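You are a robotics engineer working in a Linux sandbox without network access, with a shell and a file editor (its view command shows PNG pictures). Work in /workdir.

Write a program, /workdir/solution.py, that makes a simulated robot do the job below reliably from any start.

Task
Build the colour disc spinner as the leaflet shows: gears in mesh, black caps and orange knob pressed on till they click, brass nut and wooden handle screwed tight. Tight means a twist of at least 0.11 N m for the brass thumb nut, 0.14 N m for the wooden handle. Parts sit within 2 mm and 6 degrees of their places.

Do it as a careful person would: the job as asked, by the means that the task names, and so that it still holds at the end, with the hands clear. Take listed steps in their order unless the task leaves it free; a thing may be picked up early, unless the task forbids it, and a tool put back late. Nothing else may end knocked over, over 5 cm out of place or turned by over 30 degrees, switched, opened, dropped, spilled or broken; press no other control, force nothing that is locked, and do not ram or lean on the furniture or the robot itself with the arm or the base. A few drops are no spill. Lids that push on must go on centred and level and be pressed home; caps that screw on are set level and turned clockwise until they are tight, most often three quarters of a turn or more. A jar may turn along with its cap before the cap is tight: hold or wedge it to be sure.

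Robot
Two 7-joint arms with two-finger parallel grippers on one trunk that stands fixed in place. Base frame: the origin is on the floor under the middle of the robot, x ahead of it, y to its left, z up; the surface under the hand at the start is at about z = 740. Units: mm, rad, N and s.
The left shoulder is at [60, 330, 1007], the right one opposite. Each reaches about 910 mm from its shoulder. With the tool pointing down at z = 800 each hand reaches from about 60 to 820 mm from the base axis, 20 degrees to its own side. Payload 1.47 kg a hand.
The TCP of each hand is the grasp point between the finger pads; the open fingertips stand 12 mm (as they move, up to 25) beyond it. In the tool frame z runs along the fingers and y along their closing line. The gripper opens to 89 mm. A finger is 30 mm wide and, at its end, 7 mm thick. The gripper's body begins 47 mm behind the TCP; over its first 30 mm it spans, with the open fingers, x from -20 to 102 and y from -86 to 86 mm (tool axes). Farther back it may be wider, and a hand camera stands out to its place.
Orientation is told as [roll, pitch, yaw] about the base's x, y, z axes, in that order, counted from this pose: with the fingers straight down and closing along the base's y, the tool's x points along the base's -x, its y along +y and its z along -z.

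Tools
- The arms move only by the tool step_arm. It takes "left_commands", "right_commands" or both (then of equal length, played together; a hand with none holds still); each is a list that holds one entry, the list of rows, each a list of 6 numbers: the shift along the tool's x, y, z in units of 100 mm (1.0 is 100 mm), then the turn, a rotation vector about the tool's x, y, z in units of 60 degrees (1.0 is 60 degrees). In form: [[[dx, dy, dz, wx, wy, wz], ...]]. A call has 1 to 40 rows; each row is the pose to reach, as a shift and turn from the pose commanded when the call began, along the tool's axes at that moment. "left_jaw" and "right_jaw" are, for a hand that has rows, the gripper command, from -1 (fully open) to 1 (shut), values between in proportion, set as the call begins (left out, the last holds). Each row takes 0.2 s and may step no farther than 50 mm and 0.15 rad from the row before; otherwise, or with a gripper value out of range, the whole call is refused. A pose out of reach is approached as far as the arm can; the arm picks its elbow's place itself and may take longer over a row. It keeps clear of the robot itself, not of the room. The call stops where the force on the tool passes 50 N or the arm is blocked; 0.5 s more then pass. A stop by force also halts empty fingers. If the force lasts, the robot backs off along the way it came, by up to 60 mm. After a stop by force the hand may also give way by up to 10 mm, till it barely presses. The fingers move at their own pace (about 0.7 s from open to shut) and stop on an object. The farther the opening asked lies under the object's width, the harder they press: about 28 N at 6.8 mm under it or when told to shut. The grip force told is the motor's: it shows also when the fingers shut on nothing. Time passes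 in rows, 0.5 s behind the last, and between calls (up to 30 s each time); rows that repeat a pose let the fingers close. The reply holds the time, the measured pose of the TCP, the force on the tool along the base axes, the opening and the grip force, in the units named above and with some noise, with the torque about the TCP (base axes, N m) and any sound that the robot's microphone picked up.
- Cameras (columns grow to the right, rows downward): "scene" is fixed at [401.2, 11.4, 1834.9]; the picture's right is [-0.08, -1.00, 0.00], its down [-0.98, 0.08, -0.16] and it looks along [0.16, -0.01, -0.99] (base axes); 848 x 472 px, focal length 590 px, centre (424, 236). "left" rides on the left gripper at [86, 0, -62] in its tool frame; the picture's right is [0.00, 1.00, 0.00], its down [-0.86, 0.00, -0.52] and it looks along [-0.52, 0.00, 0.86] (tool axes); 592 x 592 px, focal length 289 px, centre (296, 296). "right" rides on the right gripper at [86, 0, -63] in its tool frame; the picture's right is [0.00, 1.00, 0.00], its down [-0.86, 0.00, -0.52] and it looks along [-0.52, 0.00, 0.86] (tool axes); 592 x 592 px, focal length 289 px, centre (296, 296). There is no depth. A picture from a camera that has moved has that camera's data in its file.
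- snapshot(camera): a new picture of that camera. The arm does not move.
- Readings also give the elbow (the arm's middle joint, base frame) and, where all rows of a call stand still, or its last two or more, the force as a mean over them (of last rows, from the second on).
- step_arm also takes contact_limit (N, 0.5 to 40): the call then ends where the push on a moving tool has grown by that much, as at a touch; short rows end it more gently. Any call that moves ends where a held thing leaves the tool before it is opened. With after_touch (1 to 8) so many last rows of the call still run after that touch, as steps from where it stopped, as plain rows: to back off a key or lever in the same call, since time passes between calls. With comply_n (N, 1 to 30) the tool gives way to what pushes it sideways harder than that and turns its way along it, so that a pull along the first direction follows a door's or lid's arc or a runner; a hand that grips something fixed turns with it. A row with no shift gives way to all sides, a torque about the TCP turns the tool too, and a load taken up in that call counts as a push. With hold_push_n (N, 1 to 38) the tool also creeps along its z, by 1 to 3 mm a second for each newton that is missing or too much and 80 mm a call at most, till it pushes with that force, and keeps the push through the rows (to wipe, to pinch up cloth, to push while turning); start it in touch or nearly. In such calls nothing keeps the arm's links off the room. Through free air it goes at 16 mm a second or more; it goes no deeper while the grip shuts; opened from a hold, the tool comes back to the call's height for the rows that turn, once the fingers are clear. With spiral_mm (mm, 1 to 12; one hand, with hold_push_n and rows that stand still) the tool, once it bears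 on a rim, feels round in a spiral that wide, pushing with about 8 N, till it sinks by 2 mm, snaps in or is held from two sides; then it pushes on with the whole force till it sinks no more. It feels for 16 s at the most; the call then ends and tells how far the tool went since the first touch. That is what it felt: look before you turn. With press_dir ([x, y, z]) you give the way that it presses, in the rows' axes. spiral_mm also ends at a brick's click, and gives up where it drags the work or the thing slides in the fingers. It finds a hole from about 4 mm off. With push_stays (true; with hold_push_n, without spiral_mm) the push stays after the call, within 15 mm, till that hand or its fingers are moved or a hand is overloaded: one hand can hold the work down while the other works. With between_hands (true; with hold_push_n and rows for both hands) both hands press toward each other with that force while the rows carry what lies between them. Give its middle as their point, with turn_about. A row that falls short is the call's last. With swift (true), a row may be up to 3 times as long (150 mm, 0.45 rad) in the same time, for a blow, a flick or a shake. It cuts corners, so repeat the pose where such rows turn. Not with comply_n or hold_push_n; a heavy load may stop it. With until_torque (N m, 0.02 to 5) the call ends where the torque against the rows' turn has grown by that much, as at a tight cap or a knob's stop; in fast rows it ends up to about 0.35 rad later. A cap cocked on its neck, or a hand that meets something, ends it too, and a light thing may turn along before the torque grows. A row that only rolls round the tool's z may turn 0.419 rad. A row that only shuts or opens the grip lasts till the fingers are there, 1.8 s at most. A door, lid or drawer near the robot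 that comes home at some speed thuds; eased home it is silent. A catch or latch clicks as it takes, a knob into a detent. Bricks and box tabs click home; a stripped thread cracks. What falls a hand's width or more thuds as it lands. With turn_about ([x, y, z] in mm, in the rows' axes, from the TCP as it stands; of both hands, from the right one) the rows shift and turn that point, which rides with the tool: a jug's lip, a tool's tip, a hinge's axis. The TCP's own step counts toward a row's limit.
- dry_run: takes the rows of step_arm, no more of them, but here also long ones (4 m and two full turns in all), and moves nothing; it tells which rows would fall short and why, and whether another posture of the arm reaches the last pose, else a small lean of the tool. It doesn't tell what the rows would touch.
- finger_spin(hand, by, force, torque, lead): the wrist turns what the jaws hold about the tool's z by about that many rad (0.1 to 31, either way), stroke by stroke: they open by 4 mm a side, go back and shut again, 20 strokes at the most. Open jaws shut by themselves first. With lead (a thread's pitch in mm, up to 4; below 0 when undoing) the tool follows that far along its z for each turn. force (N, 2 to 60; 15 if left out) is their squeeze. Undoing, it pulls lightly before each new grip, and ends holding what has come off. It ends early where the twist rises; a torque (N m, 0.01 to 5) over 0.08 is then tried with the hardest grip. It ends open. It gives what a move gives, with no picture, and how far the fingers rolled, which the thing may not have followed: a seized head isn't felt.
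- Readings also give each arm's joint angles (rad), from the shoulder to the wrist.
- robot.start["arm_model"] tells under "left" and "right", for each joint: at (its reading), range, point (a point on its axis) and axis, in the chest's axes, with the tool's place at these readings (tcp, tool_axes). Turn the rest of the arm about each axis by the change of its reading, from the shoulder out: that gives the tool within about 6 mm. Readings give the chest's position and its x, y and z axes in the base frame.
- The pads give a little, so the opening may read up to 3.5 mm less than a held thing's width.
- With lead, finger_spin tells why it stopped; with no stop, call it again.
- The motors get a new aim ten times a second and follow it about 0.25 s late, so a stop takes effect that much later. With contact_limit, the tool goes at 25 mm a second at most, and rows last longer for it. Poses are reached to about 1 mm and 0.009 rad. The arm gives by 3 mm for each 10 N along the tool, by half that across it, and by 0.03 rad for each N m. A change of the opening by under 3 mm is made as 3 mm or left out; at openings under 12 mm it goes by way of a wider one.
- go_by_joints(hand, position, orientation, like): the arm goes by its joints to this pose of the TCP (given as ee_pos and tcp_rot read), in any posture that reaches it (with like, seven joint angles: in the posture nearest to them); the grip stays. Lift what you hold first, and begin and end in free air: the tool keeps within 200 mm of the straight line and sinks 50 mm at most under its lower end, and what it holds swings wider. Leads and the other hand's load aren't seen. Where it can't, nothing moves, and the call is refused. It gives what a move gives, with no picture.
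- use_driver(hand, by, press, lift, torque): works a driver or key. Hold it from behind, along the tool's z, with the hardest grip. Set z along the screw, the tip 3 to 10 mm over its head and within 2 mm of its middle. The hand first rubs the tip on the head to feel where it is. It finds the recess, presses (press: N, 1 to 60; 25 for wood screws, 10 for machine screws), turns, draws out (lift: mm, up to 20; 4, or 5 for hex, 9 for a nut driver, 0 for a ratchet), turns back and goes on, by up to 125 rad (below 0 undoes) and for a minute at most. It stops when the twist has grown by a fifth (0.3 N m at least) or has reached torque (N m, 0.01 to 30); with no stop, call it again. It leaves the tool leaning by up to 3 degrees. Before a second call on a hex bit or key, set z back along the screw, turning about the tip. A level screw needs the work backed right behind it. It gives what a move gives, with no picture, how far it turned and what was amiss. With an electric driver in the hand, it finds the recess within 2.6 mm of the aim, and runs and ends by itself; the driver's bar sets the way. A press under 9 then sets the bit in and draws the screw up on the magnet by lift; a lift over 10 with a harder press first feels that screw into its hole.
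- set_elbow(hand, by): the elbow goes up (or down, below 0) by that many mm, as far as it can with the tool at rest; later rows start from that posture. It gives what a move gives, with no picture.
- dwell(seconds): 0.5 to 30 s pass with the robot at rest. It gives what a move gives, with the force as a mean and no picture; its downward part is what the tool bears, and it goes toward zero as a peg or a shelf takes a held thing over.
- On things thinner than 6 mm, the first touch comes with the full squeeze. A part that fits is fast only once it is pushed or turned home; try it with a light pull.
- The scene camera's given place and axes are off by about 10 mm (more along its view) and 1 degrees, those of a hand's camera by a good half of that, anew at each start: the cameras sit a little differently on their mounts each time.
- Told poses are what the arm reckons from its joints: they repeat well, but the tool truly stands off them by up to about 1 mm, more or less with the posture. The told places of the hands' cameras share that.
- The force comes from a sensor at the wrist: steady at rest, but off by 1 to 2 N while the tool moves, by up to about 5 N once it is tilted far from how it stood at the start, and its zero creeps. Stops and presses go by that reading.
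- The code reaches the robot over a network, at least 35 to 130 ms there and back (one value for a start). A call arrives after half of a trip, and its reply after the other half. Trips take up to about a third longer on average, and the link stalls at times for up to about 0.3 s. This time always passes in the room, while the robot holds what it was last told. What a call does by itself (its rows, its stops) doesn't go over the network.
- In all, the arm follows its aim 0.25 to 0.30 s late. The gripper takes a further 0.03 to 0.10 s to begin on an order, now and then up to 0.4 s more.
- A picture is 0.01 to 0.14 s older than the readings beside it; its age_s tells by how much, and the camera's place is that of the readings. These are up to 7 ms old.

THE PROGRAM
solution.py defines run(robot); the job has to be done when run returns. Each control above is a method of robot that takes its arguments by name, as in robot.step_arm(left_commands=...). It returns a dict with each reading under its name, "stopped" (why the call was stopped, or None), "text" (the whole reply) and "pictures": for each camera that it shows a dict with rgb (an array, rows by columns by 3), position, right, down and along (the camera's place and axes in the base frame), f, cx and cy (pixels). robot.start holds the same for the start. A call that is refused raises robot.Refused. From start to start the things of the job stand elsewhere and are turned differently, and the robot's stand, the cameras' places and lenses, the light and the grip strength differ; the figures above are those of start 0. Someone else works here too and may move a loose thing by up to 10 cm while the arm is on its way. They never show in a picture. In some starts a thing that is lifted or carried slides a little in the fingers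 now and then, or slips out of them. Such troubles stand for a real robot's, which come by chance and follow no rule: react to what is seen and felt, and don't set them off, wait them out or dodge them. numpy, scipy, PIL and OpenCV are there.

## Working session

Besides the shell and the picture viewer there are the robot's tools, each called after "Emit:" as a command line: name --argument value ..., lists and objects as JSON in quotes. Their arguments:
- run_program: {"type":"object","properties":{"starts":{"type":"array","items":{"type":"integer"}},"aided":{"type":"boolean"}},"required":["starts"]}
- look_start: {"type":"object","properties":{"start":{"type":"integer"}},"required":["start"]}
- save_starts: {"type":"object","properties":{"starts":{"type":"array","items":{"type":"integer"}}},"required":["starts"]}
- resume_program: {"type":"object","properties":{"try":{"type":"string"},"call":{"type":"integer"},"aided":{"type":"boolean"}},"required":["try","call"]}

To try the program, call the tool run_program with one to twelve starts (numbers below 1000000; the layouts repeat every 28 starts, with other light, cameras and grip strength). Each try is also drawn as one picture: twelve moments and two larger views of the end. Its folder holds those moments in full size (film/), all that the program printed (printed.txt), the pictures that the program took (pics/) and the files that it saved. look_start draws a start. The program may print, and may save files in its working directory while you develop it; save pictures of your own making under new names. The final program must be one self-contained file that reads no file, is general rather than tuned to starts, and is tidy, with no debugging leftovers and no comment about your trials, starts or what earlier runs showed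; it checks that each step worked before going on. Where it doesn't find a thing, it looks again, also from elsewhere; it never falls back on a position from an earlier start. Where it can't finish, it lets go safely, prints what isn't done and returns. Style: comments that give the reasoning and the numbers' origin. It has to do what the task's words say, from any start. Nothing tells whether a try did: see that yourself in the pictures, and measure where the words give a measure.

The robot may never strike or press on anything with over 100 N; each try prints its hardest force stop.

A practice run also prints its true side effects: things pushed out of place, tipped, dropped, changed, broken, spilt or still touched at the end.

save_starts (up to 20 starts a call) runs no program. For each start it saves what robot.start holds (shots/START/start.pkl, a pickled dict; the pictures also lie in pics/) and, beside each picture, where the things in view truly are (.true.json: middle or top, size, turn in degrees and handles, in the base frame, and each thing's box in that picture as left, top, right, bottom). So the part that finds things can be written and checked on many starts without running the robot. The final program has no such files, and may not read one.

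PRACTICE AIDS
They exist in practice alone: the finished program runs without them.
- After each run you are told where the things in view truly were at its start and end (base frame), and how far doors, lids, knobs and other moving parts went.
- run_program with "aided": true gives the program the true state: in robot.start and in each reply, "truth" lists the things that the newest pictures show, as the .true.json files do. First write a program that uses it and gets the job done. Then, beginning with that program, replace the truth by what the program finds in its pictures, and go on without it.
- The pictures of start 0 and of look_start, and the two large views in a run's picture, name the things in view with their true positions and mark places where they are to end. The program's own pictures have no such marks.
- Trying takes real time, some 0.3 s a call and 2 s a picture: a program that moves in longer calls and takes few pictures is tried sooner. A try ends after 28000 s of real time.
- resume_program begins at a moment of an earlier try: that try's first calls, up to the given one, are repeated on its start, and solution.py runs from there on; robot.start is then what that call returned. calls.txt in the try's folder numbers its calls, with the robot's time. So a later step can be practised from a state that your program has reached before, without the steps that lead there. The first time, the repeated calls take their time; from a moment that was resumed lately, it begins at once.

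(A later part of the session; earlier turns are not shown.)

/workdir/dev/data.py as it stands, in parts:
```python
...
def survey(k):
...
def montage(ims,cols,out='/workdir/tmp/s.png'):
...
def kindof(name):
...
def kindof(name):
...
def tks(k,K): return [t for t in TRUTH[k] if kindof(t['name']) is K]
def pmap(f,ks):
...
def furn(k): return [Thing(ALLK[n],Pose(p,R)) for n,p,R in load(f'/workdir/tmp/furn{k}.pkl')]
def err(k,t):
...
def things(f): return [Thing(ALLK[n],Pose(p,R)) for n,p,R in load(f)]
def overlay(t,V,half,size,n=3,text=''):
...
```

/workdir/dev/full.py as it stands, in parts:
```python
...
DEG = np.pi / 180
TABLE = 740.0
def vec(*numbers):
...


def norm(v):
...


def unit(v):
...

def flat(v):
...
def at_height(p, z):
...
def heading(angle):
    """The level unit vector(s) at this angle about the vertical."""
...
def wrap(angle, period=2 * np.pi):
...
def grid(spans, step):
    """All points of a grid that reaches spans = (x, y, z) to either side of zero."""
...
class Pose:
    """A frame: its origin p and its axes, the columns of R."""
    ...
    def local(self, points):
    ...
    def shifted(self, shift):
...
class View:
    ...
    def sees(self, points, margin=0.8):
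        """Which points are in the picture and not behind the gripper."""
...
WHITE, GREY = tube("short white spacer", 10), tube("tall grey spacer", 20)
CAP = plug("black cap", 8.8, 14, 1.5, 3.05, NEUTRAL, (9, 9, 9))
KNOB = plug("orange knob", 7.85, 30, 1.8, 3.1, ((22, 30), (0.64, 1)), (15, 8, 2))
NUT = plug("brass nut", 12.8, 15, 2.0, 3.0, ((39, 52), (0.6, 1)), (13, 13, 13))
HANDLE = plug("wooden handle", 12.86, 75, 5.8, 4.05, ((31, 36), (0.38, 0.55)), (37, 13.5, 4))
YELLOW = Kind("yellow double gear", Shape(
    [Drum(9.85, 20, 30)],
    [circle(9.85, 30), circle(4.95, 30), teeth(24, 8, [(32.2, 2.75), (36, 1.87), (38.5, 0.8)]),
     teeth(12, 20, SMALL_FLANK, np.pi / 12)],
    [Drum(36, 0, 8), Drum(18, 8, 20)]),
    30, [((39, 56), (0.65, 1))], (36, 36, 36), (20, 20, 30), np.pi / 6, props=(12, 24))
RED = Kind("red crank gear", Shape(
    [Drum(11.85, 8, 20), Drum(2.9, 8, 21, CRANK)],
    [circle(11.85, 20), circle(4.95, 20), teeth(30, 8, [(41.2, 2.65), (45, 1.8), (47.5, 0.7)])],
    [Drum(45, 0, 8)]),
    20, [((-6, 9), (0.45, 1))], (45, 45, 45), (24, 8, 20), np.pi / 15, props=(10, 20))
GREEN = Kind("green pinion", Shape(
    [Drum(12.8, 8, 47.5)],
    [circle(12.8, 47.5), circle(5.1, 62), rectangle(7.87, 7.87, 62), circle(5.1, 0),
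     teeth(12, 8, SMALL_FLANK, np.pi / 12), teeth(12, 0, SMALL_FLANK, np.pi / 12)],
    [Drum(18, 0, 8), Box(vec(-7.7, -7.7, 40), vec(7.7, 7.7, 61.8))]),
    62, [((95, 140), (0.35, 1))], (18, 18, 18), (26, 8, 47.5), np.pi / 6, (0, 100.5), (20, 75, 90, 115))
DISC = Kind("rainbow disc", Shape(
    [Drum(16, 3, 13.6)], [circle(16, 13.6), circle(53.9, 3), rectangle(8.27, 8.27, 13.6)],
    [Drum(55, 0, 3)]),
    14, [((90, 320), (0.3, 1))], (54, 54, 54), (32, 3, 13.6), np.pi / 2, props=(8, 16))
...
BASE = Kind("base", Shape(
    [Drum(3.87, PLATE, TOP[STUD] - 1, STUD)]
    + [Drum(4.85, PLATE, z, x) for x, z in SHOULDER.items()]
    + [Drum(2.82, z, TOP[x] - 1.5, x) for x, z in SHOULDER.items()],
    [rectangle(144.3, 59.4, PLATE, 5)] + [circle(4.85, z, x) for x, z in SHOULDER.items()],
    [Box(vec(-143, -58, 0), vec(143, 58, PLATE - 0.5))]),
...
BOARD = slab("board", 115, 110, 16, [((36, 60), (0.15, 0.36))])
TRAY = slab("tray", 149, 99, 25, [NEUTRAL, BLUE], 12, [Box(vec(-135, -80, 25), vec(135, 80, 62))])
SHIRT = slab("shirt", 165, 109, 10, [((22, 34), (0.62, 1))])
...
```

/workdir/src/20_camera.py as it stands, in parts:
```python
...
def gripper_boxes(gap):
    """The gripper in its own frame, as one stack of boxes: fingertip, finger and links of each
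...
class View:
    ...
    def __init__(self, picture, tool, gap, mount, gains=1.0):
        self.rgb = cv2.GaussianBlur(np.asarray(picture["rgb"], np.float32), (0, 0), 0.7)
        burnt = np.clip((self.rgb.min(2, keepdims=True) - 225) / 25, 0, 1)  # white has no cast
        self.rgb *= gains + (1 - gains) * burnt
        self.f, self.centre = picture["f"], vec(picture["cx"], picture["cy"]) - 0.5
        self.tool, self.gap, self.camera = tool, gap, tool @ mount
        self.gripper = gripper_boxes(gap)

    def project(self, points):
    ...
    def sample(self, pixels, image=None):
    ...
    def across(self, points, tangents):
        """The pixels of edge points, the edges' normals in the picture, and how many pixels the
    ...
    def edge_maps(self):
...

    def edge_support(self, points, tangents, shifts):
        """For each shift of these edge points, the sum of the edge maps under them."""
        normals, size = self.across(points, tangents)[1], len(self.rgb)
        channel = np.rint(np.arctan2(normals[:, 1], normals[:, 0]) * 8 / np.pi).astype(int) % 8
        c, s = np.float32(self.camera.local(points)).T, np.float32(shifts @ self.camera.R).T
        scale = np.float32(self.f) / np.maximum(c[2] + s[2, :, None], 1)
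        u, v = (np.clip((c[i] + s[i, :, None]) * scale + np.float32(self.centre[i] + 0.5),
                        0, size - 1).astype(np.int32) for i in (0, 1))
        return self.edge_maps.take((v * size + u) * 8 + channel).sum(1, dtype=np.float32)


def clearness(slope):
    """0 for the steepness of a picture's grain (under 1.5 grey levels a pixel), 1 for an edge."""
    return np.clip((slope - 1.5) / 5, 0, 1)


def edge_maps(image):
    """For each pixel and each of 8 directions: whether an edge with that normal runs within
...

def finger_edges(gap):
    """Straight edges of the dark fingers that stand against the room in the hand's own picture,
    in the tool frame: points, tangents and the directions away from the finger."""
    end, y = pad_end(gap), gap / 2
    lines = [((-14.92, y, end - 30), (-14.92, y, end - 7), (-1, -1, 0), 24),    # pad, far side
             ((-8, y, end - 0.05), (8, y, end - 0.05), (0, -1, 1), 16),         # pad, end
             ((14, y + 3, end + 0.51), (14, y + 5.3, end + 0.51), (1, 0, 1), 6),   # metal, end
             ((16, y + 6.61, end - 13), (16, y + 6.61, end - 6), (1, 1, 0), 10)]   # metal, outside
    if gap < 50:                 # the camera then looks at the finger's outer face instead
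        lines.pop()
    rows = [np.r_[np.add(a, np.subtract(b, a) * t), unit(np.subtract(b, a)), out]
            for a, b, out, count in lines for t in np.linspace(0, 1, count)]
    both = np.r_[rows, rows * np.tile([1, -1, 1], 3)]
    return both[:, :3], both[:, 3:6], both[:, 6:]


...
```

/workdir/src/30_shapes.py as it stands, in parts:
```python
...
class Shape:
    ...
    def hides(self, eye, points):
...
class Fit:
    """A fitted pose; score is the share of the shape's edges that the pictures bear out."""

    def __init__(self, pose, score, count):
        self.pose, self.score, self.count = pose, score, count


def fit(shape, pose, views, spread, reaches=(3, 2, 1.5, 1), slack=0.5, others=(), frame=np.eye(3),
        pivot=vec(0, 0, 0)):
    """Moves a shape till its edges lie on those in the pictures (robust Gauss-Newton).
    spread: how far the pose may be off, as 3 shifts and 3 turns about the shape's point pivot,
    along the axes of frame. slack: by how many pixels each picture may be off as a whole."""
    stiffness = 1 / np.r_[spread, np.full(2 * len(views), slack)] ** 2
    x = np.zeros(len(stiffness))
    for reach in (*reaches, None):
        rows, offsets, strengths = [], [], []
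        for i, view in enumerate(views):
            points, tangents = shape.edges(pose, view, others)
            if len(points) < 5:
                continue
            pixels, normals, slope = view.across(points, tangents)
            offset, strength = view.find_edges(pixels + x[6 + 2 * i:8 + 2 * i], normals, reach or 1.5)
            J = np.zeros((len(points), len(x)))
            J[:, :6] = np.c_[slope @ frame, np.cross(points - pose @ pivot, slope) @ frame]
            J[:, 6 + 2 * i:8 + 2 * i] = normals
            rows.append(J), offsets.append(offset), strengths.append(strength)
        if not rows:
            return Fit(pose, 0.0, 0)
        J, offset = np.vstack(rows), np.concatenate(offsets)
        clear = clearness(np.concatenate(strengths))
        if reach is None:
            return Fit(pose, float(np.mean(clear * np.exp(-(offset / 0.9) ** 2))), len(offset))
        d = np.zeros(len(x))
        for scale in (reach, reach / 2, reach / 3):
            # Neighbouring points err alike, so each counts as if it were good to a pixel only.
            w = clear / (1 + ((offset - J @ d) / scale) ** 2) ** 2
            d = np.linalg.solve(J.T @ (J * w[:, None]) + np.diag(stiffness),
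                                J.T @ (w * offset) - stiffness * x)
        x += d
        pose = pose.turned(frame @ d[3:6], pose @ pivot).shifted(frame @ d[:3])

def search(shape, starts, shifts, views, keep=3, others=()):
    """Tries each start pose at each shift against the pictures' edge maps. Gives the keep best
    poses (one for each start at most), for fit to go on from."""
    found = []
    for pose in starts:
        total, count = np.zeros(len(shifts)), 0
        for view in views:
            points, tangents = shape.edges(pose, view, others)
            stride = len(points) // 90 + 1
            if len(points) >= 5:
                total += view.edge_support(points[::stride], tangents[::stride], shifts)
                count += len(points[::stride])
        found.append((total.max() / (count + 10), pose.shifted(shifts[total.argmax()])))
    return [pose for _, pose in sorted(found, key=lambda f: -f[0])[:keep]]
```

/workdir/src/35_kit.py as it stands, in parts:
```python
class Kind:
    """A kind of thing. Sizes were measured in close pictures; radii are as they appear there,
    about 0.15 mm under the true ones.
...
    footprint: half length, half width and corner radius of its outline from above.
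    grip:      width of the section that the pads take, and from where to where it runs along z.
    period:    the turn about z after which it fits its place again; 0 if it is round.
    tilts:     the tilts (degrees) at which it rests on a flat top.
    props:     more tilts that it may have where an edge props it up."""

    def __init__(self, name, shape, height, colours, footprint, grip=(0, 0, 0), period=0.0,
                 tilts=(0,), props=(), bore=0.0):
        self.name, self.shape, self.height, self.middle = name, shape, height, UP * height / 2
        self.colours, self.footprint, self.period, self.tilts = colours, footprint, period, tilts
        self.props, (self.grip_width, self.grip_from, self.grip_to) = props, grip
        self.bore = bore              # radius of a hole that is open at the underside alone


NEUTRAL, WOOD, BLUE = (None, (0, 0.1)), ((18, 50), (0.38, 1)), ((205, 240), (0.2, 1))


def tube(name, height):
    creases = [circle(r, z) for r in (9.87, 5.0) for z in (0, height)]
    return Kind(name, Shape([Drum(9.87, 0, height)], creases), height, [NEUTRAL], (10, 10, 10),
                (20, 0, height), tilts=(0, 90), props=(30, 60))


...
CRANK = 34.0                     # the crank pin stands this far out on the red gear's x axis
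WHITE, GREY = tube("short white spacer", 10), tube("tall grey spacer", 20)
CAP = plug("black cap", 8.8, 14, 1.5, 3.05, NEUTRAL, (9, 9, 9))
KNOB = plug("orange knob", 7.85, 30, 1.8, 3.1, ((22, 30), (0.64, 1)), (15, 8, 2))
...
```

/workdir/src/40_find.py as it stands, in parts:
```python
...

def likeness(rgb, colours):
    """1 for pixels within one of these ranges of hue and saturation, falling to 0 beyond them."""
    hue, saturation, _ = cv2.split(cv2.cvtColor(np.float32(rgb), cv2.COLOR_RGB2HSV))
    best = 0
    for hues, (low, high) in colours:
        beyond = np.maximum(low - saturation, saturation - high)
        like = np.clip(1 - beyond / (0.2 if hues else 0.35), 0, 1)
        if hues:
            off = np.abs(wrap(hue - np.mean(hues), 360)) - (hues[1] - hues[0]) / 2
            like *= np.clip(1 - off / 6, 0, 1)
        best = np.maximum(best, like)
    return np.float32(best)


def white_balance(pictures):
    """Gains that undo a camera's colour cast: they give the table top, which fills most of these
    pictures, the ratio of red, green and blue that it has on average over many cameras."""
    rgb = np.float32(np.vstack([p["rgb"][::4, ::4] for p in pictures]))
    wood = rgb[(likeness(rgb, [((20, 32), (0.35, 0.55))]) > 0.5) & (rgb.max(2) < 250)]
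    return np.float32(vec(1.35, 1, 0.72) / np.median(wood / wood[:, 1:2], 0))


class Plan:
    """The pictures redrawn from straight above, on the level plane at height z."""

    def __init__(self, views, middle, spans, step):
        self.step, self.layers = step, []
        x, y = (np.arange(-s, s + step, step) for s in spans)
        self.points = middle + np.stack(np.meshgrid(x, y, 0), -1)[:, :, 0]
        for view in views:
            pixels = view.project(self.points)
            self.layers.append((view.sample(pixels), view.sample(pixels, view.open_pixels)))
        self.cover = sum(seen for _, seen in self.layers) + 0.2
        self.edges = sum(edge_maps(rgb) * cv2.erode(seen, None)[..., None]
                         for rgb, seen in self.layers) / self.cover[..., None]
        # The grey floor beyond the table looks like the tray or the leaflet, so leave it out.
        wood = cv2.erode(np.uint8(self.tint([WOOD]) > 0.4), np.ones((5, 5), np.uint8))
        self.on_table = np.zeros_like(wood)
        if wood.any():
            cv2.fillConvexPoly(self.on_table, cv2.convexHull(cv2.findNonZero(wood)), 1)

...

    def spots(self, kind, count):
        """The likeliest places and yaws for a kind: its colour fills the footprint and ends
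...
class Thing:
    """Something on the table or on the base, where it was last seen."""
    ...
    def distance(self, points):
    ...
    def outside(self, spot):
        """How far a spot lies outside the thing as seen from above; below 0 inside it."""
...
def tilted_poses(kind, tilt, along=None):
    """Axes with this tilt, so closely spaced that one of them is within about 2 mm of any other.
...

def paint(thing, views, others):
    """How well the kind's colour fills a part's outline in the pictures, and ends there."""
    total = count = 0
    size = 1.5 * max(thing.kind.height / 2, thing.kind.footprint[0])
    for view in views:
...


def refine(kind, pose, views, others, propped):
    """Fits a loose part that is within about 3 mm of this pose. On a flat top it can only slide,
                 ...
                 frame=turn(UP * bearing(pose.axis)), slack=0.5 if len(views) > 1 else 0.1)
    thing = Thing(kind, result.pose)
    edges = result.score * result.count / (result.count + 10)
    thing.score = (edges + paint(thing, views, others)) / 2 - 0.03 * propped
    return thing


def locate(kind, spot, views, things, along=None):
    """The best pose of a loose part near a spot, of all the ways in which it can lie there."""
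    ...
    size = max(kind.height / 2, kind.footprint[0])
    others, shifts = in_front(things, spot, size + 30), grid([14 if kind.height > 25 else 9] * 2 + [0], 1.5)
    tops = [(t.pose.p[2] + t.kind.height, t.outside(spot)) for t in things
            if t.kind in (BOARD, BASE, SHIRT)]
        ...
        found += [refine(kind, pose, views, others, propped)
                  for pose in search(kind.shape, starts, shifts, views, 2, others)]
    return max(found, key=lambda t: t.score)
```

View /workdir/tmp/s.png

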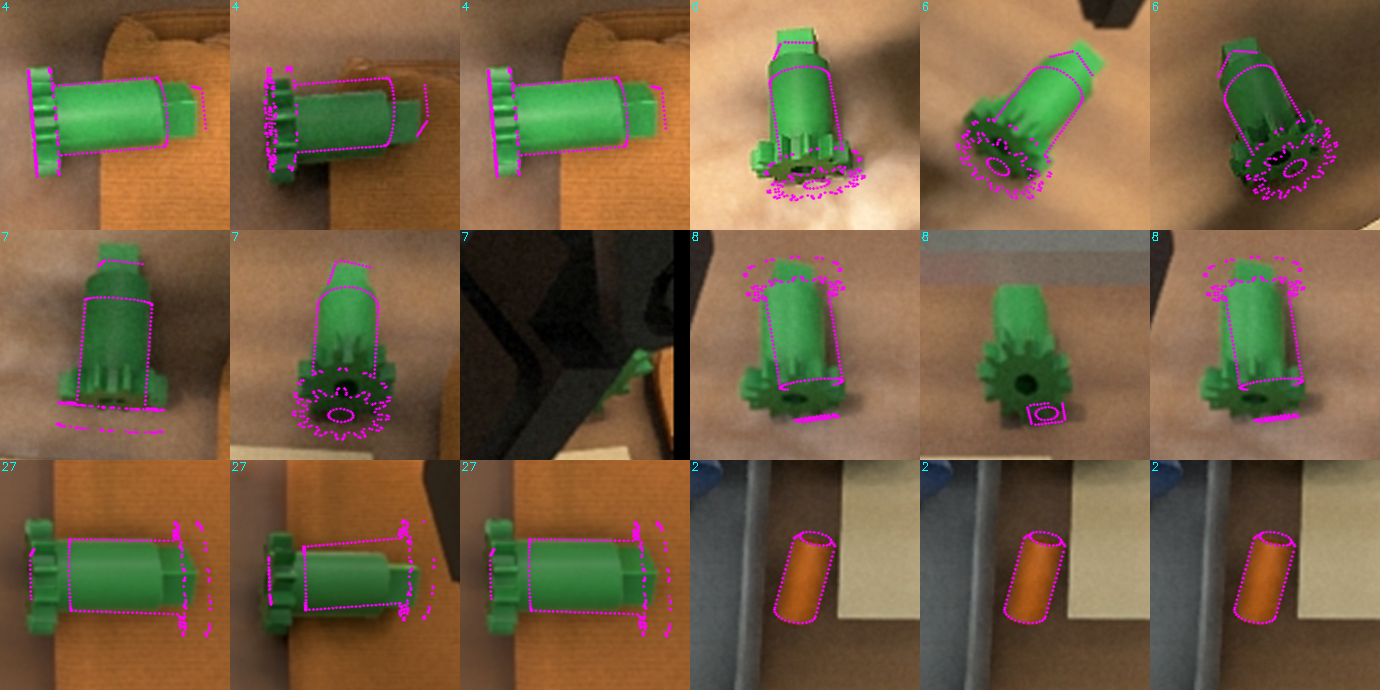

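```bash
cd /workdir; python - <<'EOF'
s=open('src/20_camera.py').read()
a=s.index("    def edge_support");b=s.index("def clearness")
s=s[:a]+'''    def indices(self, points, shifts):
        """The numbers of the pixels that show these points, one row for each shift of them."""
        c, s = np.float32(self.camera.local(points)).T, np.float32(shifts @ self.camera.R).T
        scale, size = np.float32(self.f) / np.maximum(c[2] + s[2, :, None], 1), len(self.rgb)
        u, v = (np.clip((c[i] + s[i, :, None]) * scale + np.float32(self.centre[i] + 0.5),
                        0, size - 1).astype(np.int32) for i in (0, 1))
        return v * size + u

    def edge_support(self, points, tangents, shifts):
        """For each shift of these edge points, the sum of the edge maps under them."""
        normals = self.across(points, tangents)[1]
        channel = np.rint(np.arctan2(normals[:, 1], normals[:, 0]) * 8 / np.pi).astype(int) % 8
        return self.edge_maps.take(self.indices(points, shifts) * 8 + channel).sum(1, dtype=np.float32)

    def tint(self, colours):
        if repr(colours) not in self.tints:
            self.tints[repr(colours)] = likeness(self.rgb, colours)
        return self.tints[repr(colours)]


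'''+s[b:]
s=s.replace("        self.gripper = gripper_boxes(gap)\n","        self.gripper, self.tints = gripper_boxes(gap), {}\n")
f=open('src/40_find.py').read()
a=f.index('def likeness');b=f.index('class Plan')
s=s.replace("def finger_edges",f[a:b]+"def finger_edges")
f=f[:a]+f[b:]
open('src/20_camera.py','w').write(s)
a=f.index('def paint');b=f.index('def refine')
f=f[:a]+f[b:]
f=f.replace('''    thing = Thing(kind, result.pose)
    edges = result.score * result.count / (result.count + 10)
    thing.score = (edges + paint(thing, views, others)) / 2 - 0.03 * propped
    return thing
''','''    edges = result.score * result.count / (result.count + 10)
    fill = paint(kind.shape, result.pose, np.zeros((1, 3)), views, kind.colours, others)[0]
    return Thing(kind, result.pose, (edges + fill) / 2 - 0.03 * propped)
''')
f=f.replace("grid([14 if kind.height > 25 else 9] * 2 + [0], 1.5)","grid([18 if kind.height > 25 else 10] * 2 + [0], 2)")
f=f.replace("search(kind.shape, starts, shifts, views, 2, others)]","search(kind.shape, starts, shifts, views, 2, others, kind.colours)]")
open('src/40_find.py','w').write(f)
s=open('src/30_shapes.py').read()
a=s.index('def search(')
s=s[:a]+'''def paint(shape, pose, shifts, views, colours, others=()):
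    """For each shift of a shape: how well these colours fill its outline, and end there."""
    low, high = shape.hull.min(0), shape.hull.max(0)
    middle, cell = pose @ ((low + high) / 2), (high - low).max() / 15
    total, count = np.zeros(len(shifts)), 0.1
    for view in views:
        eye = view.camera.p
        points = middle + cell * CELLS @ np.linalg.svd([middle - eye])[2][1:]
        inside = shape.hides(pose.local(eye), pose.local(2 * points - eye))
        near = cv2.dilate(np.uint8(inside).reshape(23, 23), np.ones((5, 5), np.uint8)).ravel() > 0
        points, inside = points[near], inside[near]
        seen = view.sample(view.project(points), view.open_pixels) > 0.5
        for other, place in others:       # they hide a cell if they hide what is well in front of it
            seen &= ~other.hides(place.local(eye), place.local(points + unit(eye - points) * 6 * cell))
        if (seen & inside).any() and (seen & ~inside).any():
            points, inside, weight = points[seen], inside[seen], seen.mean()
            shares = np.where(inside, 1 / inside.sum(), -1 / (~inside).sum())
            total += weight * (view.tint(colours).take(view.indices(points, shifts)) @ shares)
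            count += weight
    return total / count


def search(shape, starts, shifts, views, keep=3, others=(), colours=None):
    """Tries each start pose at each shift against the pictures' edge maps and, if given, the
    colours. Gives the keep best poses (one for each start at most), for fit to go on from."""
    found = []
    for pose in starts:
        score, count = np.zeros(len(shifts)), 10
        for view in views:
            points, tangents = shape.edges(pose, view, others)
            stride = len(points) // 90 + 1
            if len(points) >= 5:
                score += view.edge_support(points[::stride], tangents[::stride], shifts)
                count += len(points[::stride])
        score /= count
        if colours:
            score += paint(shape, pose, shifts, views, colours, others)
        found.append((score.max(), pose.shifted(shifts[score.argmax()])))
    return [pose for _, pose in sorted(found, key=lambda f: -f[0])[:keep]]
'''
s=s.replace("def paint(","CELLS = grid((11, 11, 0), 1)[:, :2]\n\n\ndef paint(")
open('src/30_shapes.py','w').write(s)
EOF
cat > tmp/c.py <<'EOF'
from data import *
def one(k):
    V=survey(k);t0=time.time();W=furn(k)
    fine=Plan(V,vec(560,0,758),(360,700),2);s=f'{k:2d}'
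    for K in (RED,DISC,YELLOW,GREEN,HANDLE,KNOB,NUT):
        c=[]
        for i,(spot,yaw) in enumerate(fine.spots(K,40)):
            if any(t.outside(spot)<1 for t in W if t.kind not in(BOARD,SHIRT,BASE)): continue
            c.append((locate(K,spot,V,W,yaw if K is HANDLE else None),i))
            if len(c)>=3 or c[-1][0].score>.5: break
        c.sort(key=lambda x:-x[0].score);t=c[0][0];W.append(t);d,e,q=err(k,t)
        if t.score<.5 or d>3.5 or abs(e)>8:
            s+=f' |{K.name[:3]} {t.score:.2f}'+(f'>{c[1][0].score:.2f} #{c[0][1]}' if len(c)>1 else '')+(f' d{d:.0f}' if d>3.5 else '')+(f' e{e:.0f}/{q["tilt"]}' if abs(e)>8 else '')
    pickle.dump([(t.kind.name,t.pose.p,t.pose.R) for t in W],open(f'tmp/big{k}.pkl','wb'))
    return s+f' t={time.time()-t0:.0f}'
pmap(one,range(28))
EOF
dev/py tmp/c.py 2>&1 | tail -30
```

```text
 0 t=8
 1 t=18
 2 t=18
 3 t=16
 4 |gre 0.60 d7 t=14
 5 t=18
 6 t=11
 7 t=14
 8 t=10
 9 t=22
10 t=11
11 t=8
12 t=18
13 t=10
14 t=19
15 t=8
16 t=18
17 t=13
18 t=9
19 t=16
20 t=17
21 |woo 0.44>0.38 #0 d4 t=18
22 |woo 0.45>0.26 #0 t=11
23 t=16
24 t=16
25 t=10
26 t=18
27 |gre 0.50 d6 e8/92 t=11
```

```bash
cd /workdir; cat > tmp/d.py <<'EOF'
from data import *
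def shade(t,V):
    r=[]
    for v in V:
        c=t.middle
        if v.sees(c[None],3)[0] and norm(v.camera.p-c)<380:
            P=c+grid([6,6,0],2);ring=v.sample(v.project(c+25*heading(np.arange(20)*.314)))
            r.append(np.percentile(v.sample(v.project(P)).mean(1),75)/np.median(ring.mean(1)))
    return np.median(r) if r else 0
def one(k):
    V=survey(k);t0=time.time();W=things(f'tmp/big{k}.pkl')
    fine=Plan(V,vec(560,0,758),(360,700),2);s=f'{k:2d}';n=0
    for i,(spot,yaw) in enumerate(fine.spots(WHITE,60)):
        if any(t.outside(spot)<(1 if t.kind is not TRAY else 3) for t in W if t.kind not in(BOARD,SHIRT,BASE)): continue
        c=[locate(K,spot,V,W) for K in(WHITE,GREY,CAP)];t=max(c,key=lambda t:t.score)
        q=min([q for K in(WHITE,GREY,CAP) for q in tks(k,K)],key=lambda q:norm(t.middle-q['centre']))
        n+=1
        if norm(t.middle-q['centre'])>12: s+=f' (x{t.score:.2f})'
        else:
            d,e,_=err(k,t);sc=sorted(x.score for x in c)
            s+=f" {q['name'].split()[1][0]}{sc[2]:.2f}+{sc[2]-sc[1]:.2f}"+(' WRONG '+t.kind.name[:3] if kindof(q['name']) is not t.kind else (f' d{d:.0f}' if d>3.5 else '')+(f' e{e:.0f}/{q["tilt"]}' if abs(e)>8 else ''))+' |'
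        if n>=8: break
    return s+f' t={time.time()-t0:.0f}'
pmap(one,range(28))
EOF
T=570 dev/py tmp/d.py 2>&1 | tail -30
```

```text
 0 g0.52+0.07 | w0.65+0.14 | (x0.51) w0.50+0.11 | (x0.59) a0.53+0.17 | a0.57+0.16 | (x0.29) t=12
 1 w0.62+0.06 | w0.59+0.21 | a0.45+0.15 | (x0.45) a0.46+0.16 | g0.55+0.22 | (x0.33) (x0.27) t=11
 2 w0.66+0.17 | w0.61+0.17 | a0.45+0.14 | a0.51+0.18 | g0.57+0.22 | (x0.43) (x0.38) (x0.26) t=10
 3 a0.58+0.16 | w0.55+0.13 | g0.57+0.12 | w0.56+0.21 | a0.54+0.16 | (x0.20) (x0.32) (x0.28) t=12
 4 w0.71+0.12 | a0.50+0.19 | w0.55+0.19 | g0.60+0.26 | (x0.23) a0.55+0.15 | (x0.25) (x0.24) t=13
 5 g0.63+0.20 | a0.64+0.20 | w0.49+0.16 | w0.48+0.18 | (x0.46) (x0.25) a0.41+0.15 | (x0.44) t=9
 6 w0.69+0.20 | a0.55+0.12 | w0.67+0.18 | a0.48+0.18 | (x0.57) (x0.21) (x0.31) (x0.39) t=12
 7 w0.54+0.16 | a0.47+0.17 | g0.55+0.21 | a0.56+0.19 | w0.63+0.19 | (x0.54) (x0.52) (x0.52) t=6
 8 g0.70+0.16 | a0.56+0.18 | w0.60+0.20 | a0.46+0.17 | w0.52+0.09 | (x0.50) (x0.27) (x0.27) t=10
 9 w0.67+0.17 | a0.48+0.13 | w0.61+0.19 | a0.46+0.18 | (x0.23) g0.58+0.26 | (x0.34) (x0.42) t=10
10 g0.71+0.16 WRONG sho | w0.68+0.17 d11 | w0.58+0.22 | a0.49+0.19 | a0.55+0.19 | (x0.26) (x0.21) (x0.21) t=9
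11 a0.66+0.22 | w0.54+0.10 | a0.64+0.19 | (x0.41) w0.48+0.17 | (x0.46) (x0.44) (x0.53) t=10
12 w0.63+0.19 | a0.58+0.21 | w0.59+0.21 | a0.49+0.20 | (x0.46) (x0.35) g0.59+0.23 | (x0.32) t=9
13 w0.60+0.21 | w0.61+0.09 | a0.53+0.19 | a0.51+0.18 | g0.52+0.20 | (x0.29) (x0.36) (x0.34) t=11
14 w0.58+0.22 | w0.66+0.20 | g0.64+0.16 | a0.43+0.15 | a0.46+0.17 | (x0.45) (x0.33) (x0.29) t=9
15 w0.69+0.20 | g0.59+0.19 | a0.65+0.16 | w0.54+0.19 | (x0.52) a0.45+0.17 | (x0.37) (x0.26) t=8
16 a0.64+0.20 | w0.58+0.19 | w0.57+0.20 | (x0.25) g0.59+0.22 | (x0.39) (x0.39) (x0.37) t=11
17 w0.60+0.20 | w0.61+0.26 | a0.49+0.14 | a0.54+0.17 | g0.57+0.27 | (x0.24) (x0.28) (x0.47) t=9
18 w0.63+0.04 | w0.69+0.18 | a0.47+0.17 | a0.49+0.16 | (x0.36) (x0.23) (x0.51) g0.58+0.29 | t=10
19 a0.67+0.23 | w0.60+0.12 | w0.63+0.12 | a0.45+0.17 | g0.59+0.22 | (x0.48) (x0.43) (x0.27) t=12
20 w0.67+0.17 | g0.54+0.14 | w0.66+0.18 | a0.47+0.17 | a0.48+0.18 | (x0.42) (x0.41) (x0.34) t=10
21 g0.65+0.19 | w0.61+0.21 | w0.63+0.09 | a0.45+0.15 | (x0.47) a0.48+0.18 | (x0.32) (x0.21) t=12
22 a0.51+0.08 | w0.57+0.07 | (x0.49) w0.54+0.05 | g0.50+0.24 | (x0.31) (x0.29) (x0.28) t=14
23 w0.68+0.23 | w0.60+0.18 | g0.61+0.30 | a0.54+0.19 | a0.51+0.20 | (x0.21) (x0.23) (x0.23) t=9
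24 w0.59+0.09 | w0.66+0.14 | a0.44+0.14 | a0.51+0.17 | (x0.34) (x0.43) (x0.49) (x0.21) t=14
25 a0.57+0.19 | w0.51+0.18 | w0.54+0.24 | (x0.34) (x0.31) a0.43+0.12 | (x0.27) (x0.43) t=12
26 g0.61+0.20 | a0.55+0.13 | w0.57+0.17 | (x0.46) w0.58+0.19 | a0.52+0.21 | (x0.24) (x0.44) t=9
27 w0.64+0.23 | a0.48+0.19 | w0.52+0.09 | a0.47+0.18 | g0.55+0.25 | (x0.38) (x0.27) (x0.49) t=10
```

```bash
cd /workdir; cat > tmp/b.py <<'EOF'
from data import *
ims=[]
for k in (0,6,7,10,11,22,25):
    V=survey(k);W=things(f'tmp/big{k}.pkl')
    fine=Plan(V,vec(560,0,758),(360,700),2);n=0
    for i,(spot,yaw) in enumerate(fine.spots(WHITE,60)):
        if any(t.outside(spot)<(1 if t.kind is not TRAY else 3) for t in W if t.kind not in(BOARD,SHIRT,BASE)): continue
        q=min([q for K in(WHITE,GREY,CAP) for q in tks(k,K)],key=lambda q:norm((spot-q['centre'])[:2]));n+=1
        if norm((spot-q['centre'])[:2])<12 and k!=10: 
            if n>8: print(k,'late',n,q['name'])
            continue
        if n>8: continue
        c=[locate(K,spot,V,W) for K in(WHITE,GREY,CAP)];t=max(c,key=lambda t:t.score)
        if t.score>.45 and (k!=10 or n<3): ims+=overlay(t,V,35,150,2,f'{k} {t.kind.name[:5]} {t.score:.2f}')
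montage(ims,8)
EOF
dev/py tmp/b.py
```

```text
6 late 18 tall grey spacer
11 late 10 tall grey spacer
25 late 13 tall grey spacer
```

View /workdir/tmp/s.png

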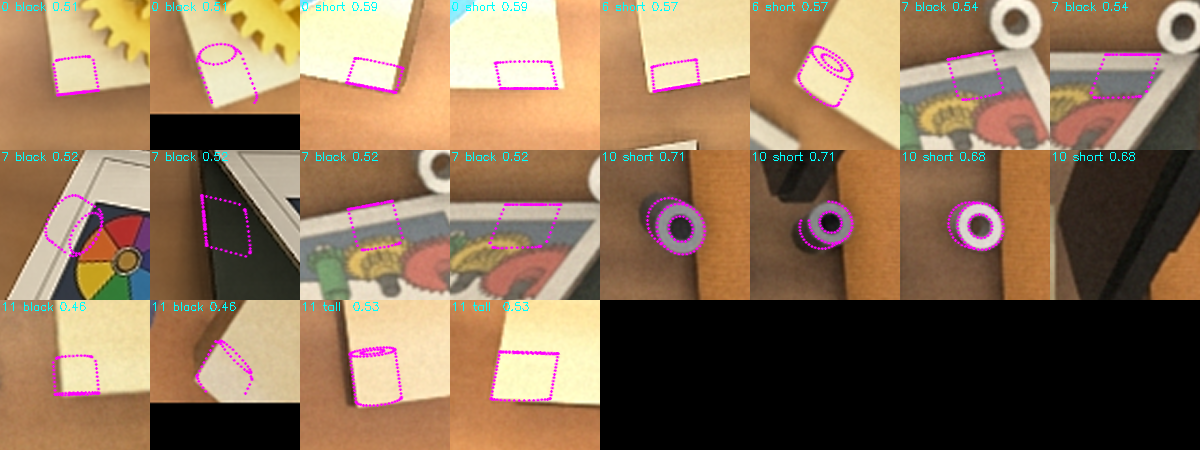

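```bash
cd /workdir; python - <<'EOF'
s=open('src/30_shapes.py').read()
s=s.replace('''    """A fitted pose; score is the share of the shape's edges that the pictures bear out."""

    def __init__(self, pose, score, count):
        self.pose, self.score, self.count = pose, score, count
''','''    """A fitted pose. score is the share of the shape's edges that the pictures bear out, weakest
    that share on its worst side: the corner of a board can pass for half of a part, no more."""

    def __init__(self, pose, spokes=np.zeros((0, 3)), quality=np.zeros(0)):
        self.pose, self.score = pose, quality.sum() / (len(quality) + 10)
        sides = unit(flat(spokes)) @ heading(np.arange(8) * np.pi / 4).T > 0.6
        self.weakest = ((quality @ sides + 5 * self.score) / (sides.sum(0) + 5)).min()
''')
s=s.replace("rows, offsets, strengths = [], [], []","rows, offsets, strengths, spokes = [], [], [], []")
s=s.replace("rows.append(J), offsets.append(offset), strengths.append(strength)\n","rows.append(J), offsets.append(offset), strengths.append(strength)\n            spokes.append(points - pose @ pivot)\n")
s=s.replace("return Fit(pose, 0.0, 0)","return Fit(pose)")
s=s.replace("return Fit(pose, float(np.mean(clear * np.exp(-(offset / 0.9) ** 2))), len(offset))","return Fit(pose, np.vstack(spokes), clear * np.exp(-(offset / 0.9) ** 2))")
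open('src/30_shapes.py','w').write(s)
s=open('src/20_camera.py').read()
a=s.index('def likeness');b=s.index('def white_balance')
s=s[:a]+'''def likeness(rgb, colours):
    """1 for pixels within one of these colour ranges, falling to 0 beyond them. A range is one of
    hue (degrees) and saturation or, with None for the hue, one of greys, by their brightness
    relative to the picture's median."""
    hue, saturation, value = cv2.split(cv2.cvtColor(np.float32(rgb), cv2.COLOR_RGB2HSV))

    def within(x, bounds, fade):
        return np.clip(1 - np.maximum(bounds[0] - x, x - bounds[1]) / fade, 0, 1)

    return np.float32(np.max([
        within(wrap(hue - np.mean(hues), 360) + np.mean(hues), hues, 6) * within(saturation, span, 0.2)
        if hues else within(saturation, (0, 0.1), 0.35) * within(value / np.median(value), span, 0.3)
        for hues, span in colours], 0))


'''+s[b:]
open('src/20_camera.py','w').write(s)
s=open('src/35_kit.py').read()
s=s.replace("NEUTRAL, WOOD, BLUE = (None, (0, 0.1))","NEUTRAL, WOOD, BLUE = (None, (0, 9))")
s=s.replace("def tube(name, height):","def tube(name, height, colour):").replace("height, [NEUTRAL], (10","height, [colour], (10")
s=s.replace('WHITE, GREY = tube("short white spacer", 10), tube("tall grey spacer", 20)','WHITE = tube("short white spacer", 10, (None, (0.75, 9)))\nGREY = tube("tall grey spacer", 20, (None, (0, 1.1)))')
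s=s.replace("3.05, NEUTRAL, (9","3.05, (None, (0, 0.6)), (9")
s=s.replace("    colours:   ranges of hue (degrees; None for any) and of saturation that its paint shows.","    colours:   the ranges that its paint shows (see likeness).")
open('src/35_kit.py','w').write(s)
f=open('src/40_find.py').read()
f=f.replace('''            self.layers.append((view.sample(pixels), view.sample(pixels, view.open_pixels)))
        self.cover = sum(seen for _, seen in self.layers) + 0.2
        self.edges = sum(edge_maps(rgb) * cv2.erode(seen, None)[..., None]
                         for rgb, seen in self.layers) / self.cover[..., None]
''','''            self.layers.append((view, np.float32(pixels), view.sample(pixels, view.open_pixels)))
        self.cover = sum(seen for _, _, seen in self.layers) + 0.2
        self.edges = sum(edge_maps(view.sample(pixels)) * cv2.erode(seen, None)[..., None]
                         for view, pixels, seen in self.layers) / self.cover[..., None]
''')
f=f.replace("return sum(likeness(rgb, colours) * seen for rgb, seen in self.layers) / self.cover","return sum(view.sample(pixels, view.tint(colours)) * seen\n                   for view, pixels, seen in self.layers) / self.cover")
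f=f.replace('''    edges = result.score * result.count / (result.count + 10)
''','''    edges = (result.score + result.weakest) / 2
''')
a=f.index("    tops = [(t.pose")
f=f[:a]+'''    tops = [t for t in things if t.kind in (BOARD, BASE, SHIRT) and t.outside(spot) < 15]
    levels = [t.pose.p[2] + t.kind.height for t in tops] + [TABLE] * all(t.outside(spot) > -15 for t in tops)
    ways = [(tilt, level, False) for tilt in kind.tilts for level in levels]
    if any(abs(t.outside(spot)) < size + 5 for t in things):
        ways += [(tilt, min(levels) + rise, True) for tilt in kind.props for rise in (0, 5)]
    found = []
    for tilt, level, propped in ways:
        starts = [Pose(at_height(spot - R @ kind.middle, level - (kind.shape.hull @ R[2]).min()), R)
                  for R in tilted_poses(kind, tilt * DEG, along)]
        for pose in search(kind.shape, starts, shifts, views, 2, others, kind.colours):
            part = refine(kind, pose, views, others, propped)
            # It can neither stick in another thing nor hang in the air beside its support.
            sunk = -min([0] + [t.distance(part.pose @ kind.shape.hull).min() for t in things
                               if t.kind is not SHIRT and t.distance(spot) < 2 * size])
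            afloat = level > TABLE + 6 and min(t.outside(part.middle) for t in tops) > 2
            part.score -= 0.04 * max(sunk - 2, 0) + 0.2 * afloat
            found.append(part)
    return max(found, key=lambda t: t.score)
'''
open('src/40_find.py','w').write(f)
EOF
cat > tmp/d.py <<'EOF'
from data import *
def one(k):
    V=survey(k);t0=time.time();W=things(f'tmp/big{k}.pkl')
    fine=Plan(V,vec(560,0,758),(360,700),2);s=f'{k:2d}'
    for K in(WHITE,GREY,CAP):
      n=0;s+=' | '+K.name[0]
      for i,(spot,yaw) in enumerate(fine.spots(K,60)):
        if any(t.outside(spot)<(1 if t.kind is not TRAY else 3) for t in W if t.kind not in(BOARD,SHIRT,BASE)): continue
        t=locate(K,spot,V,W)
        q=min([q for K in(WHITE,GREY,CAP) for q in tks(k,K)],key=lambda q:norm(t.middle-q['centre']))
        n+=1
        if norm(t.middle-q['centre'])>14: s+=f' x{t.score*100:.0f}'
        elif kindof(q['name']) is not K: s+=f" {q['name'].split()[1][0]}{t.score*100:.0f}"
        else:
            d,e,_=err(k,t)
            s+=f" [{t.score*100:.0f}"+(f' d{d:.0f}' if d>3.5 else '')+(f' e{e:.0f}/{q["tilt"]}' if abs(e)>8 else '')+']'
        if n>=6: break
    return s+f' t={time.time()-t0:.0f}'
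pmap(one,range(28))
EOF
T=570 dev/py tmp/d.py 2>&1 | tail -30
```

```text
 0 | s g48 x19 [46] [62] x30 x21 | t [48] w32 w34 a32 a37 x15 | b [61] [58] g26 w23 w22 x17 t=10
 1 | s [59] [55] x22 x18 x19 x14 | t a33 a35 [64] w35 w26 x-16 | b [59] [58] g31 w27 w25 x11 t=7
 2 | s [59] [62] g32 x21 x17 x13 | t a30 a35 [56] w20 w29 x11 | b [56] [61] w27 g23 w21 x12 t=8
 3 | s [55] [53] g26 x20 x17 x15 | t a37 a32 [57] w34 w20 x-6 | b [64] [64] g31 w24 w25 x20 t=8
 4 | s [68] [54] x18 x12 x18 x11 | t a31 [66] a37 w27 x-2 w23 | b [59] g29 [50] w23 x6 w23 t=10
 5 | s g41 [46] [45] x19 x21 x15 | t [60] a34 a31 w21 w22 x17 | b [65] [49] w25 w20 x23 x17 t=6
 6 | s [65] [65] a27 x34 x15 x13 | t a35 a33 w38 w29 [65] [33 d4 e90/0] | b [51] [49] g28 w28 w27 x25 t=9
 7 | s [51] [61] x26 g29 x-13 x13 | t a34 [57] a29 w23 x11 x38 | b [59] [54] g32 w25 w24 x16 t=6
 8 | s g43 a30 [58] [46] x21 a12 | t [67] a31 a32 w22 x25 w26 | b [53] [50] w29 x14 x18 x14 t=6
 9 | s [66] [59] x14 x22 x18 x34 | t a35 a35 w22 [66] w31 x12 | b [58] [52] w27 g26 w25 x14 t=7
10 | s [67 d11] g59 [56] x12 x14 x16 | t [53 d12] a38 a37 x32 w22 x12 | b [61] [66] g37 x19 w26 x14 t=6
11 | s [49] x18 x17 x20 [47] x18 | t a30 a36 w40 [53] w17 x13 | b [63] [63] g26 w24 w23 x17 t=6
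12 | s [64] [56] x17 x13 x18 x17 | t a33 a29 w23 [63] w24 [31 d4 e90/0] | b [63] [65] g32 w29 x11 x10 t=8
13 | s [61] [57] x15 x13 x15 g23 | t a32 a34 [60] w20 x33 w19 | b [69] [62] g32 w29 x19 x16 t=8
14 | s [55] [59] x43 x22 x15 x14 | t a31 a33 [64] w24 w31 x14 | b [56] [57] g27 w21 w27 x20 t=6
15 | s g40 [65] [51] x18 x18 x12 | t a32 [56] a31 w19 w30 x35 | b [65] [53] w23 w29 g27 x18 t=7
16 | s [57] [56] x19 x12 x14 x19 | t a30 w22 a31 w22 [63] x35 | b [62] [59] g32 w24 g33 w24 t=9
17 | s [58] [60] x14 x16 x13 x15 | t a34 a37 [66] w17 w39 x14 | b [61] [59] g32 w25 w26 x11 t=8
18 | s [59] [63] x18 x16 x17 x16 | t a35 a33 w36 [67] w22 x14 | b [64] [62] w22 g29 w33 x19 t=7
19 | s [59] [60] x25 x17 x14 x19 | t a38 a36 [69] x10 w28 x33 | b [67] [58] g35 x17 w26 w27 t=9
20 | s g34 [59] [62] a17 x21 x19 | t a36 a35 [49] w33 w26 x34 | b [55] [56] w31 g26 w26 x13 t=7
21 | s g42 [59] [61] x22 x20 x17 | t a33 a37 [62] w36 x-12 w31 | b [55] [62] w26 x11 x22 w25 t=10
22 | s [57] [49] x12 x13 x15 x11 | t a36 a30 w29 [54] w25 x28 | b [61] [55] g28 w30 x2 w20 t=11
23 | s [67] [57] x16 g22 x12 x14 | t a35 [69] a36 w18 x35 x31 | b [63] [59] g28 w27 x12 x3 t=8
24 | s [58] [64] x22 x15 x14 x13 | t a37 a28 w24 [67] w27 x39 | b [56] [64] w25 g31 g31 x4 t=9
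25 | s [47] [53] x20 x17 x21 x19 | t a38 a30 w30 w23 [59] x37 | b [56] [55] w22 w24 g29 x24 t=8
26 | s g38 x20 [54] [56] x15 x17 | t [60] a41 a37 w23 x18 w16 | b [62] [65] w27 g22 x32 w29 t=5
27 | s [60] [48] x20 x22 x15 x30 | t a32 a28 w33 [61] x-6 x11 | b [64] [67] g30 w26 x13 x9 t=7
```

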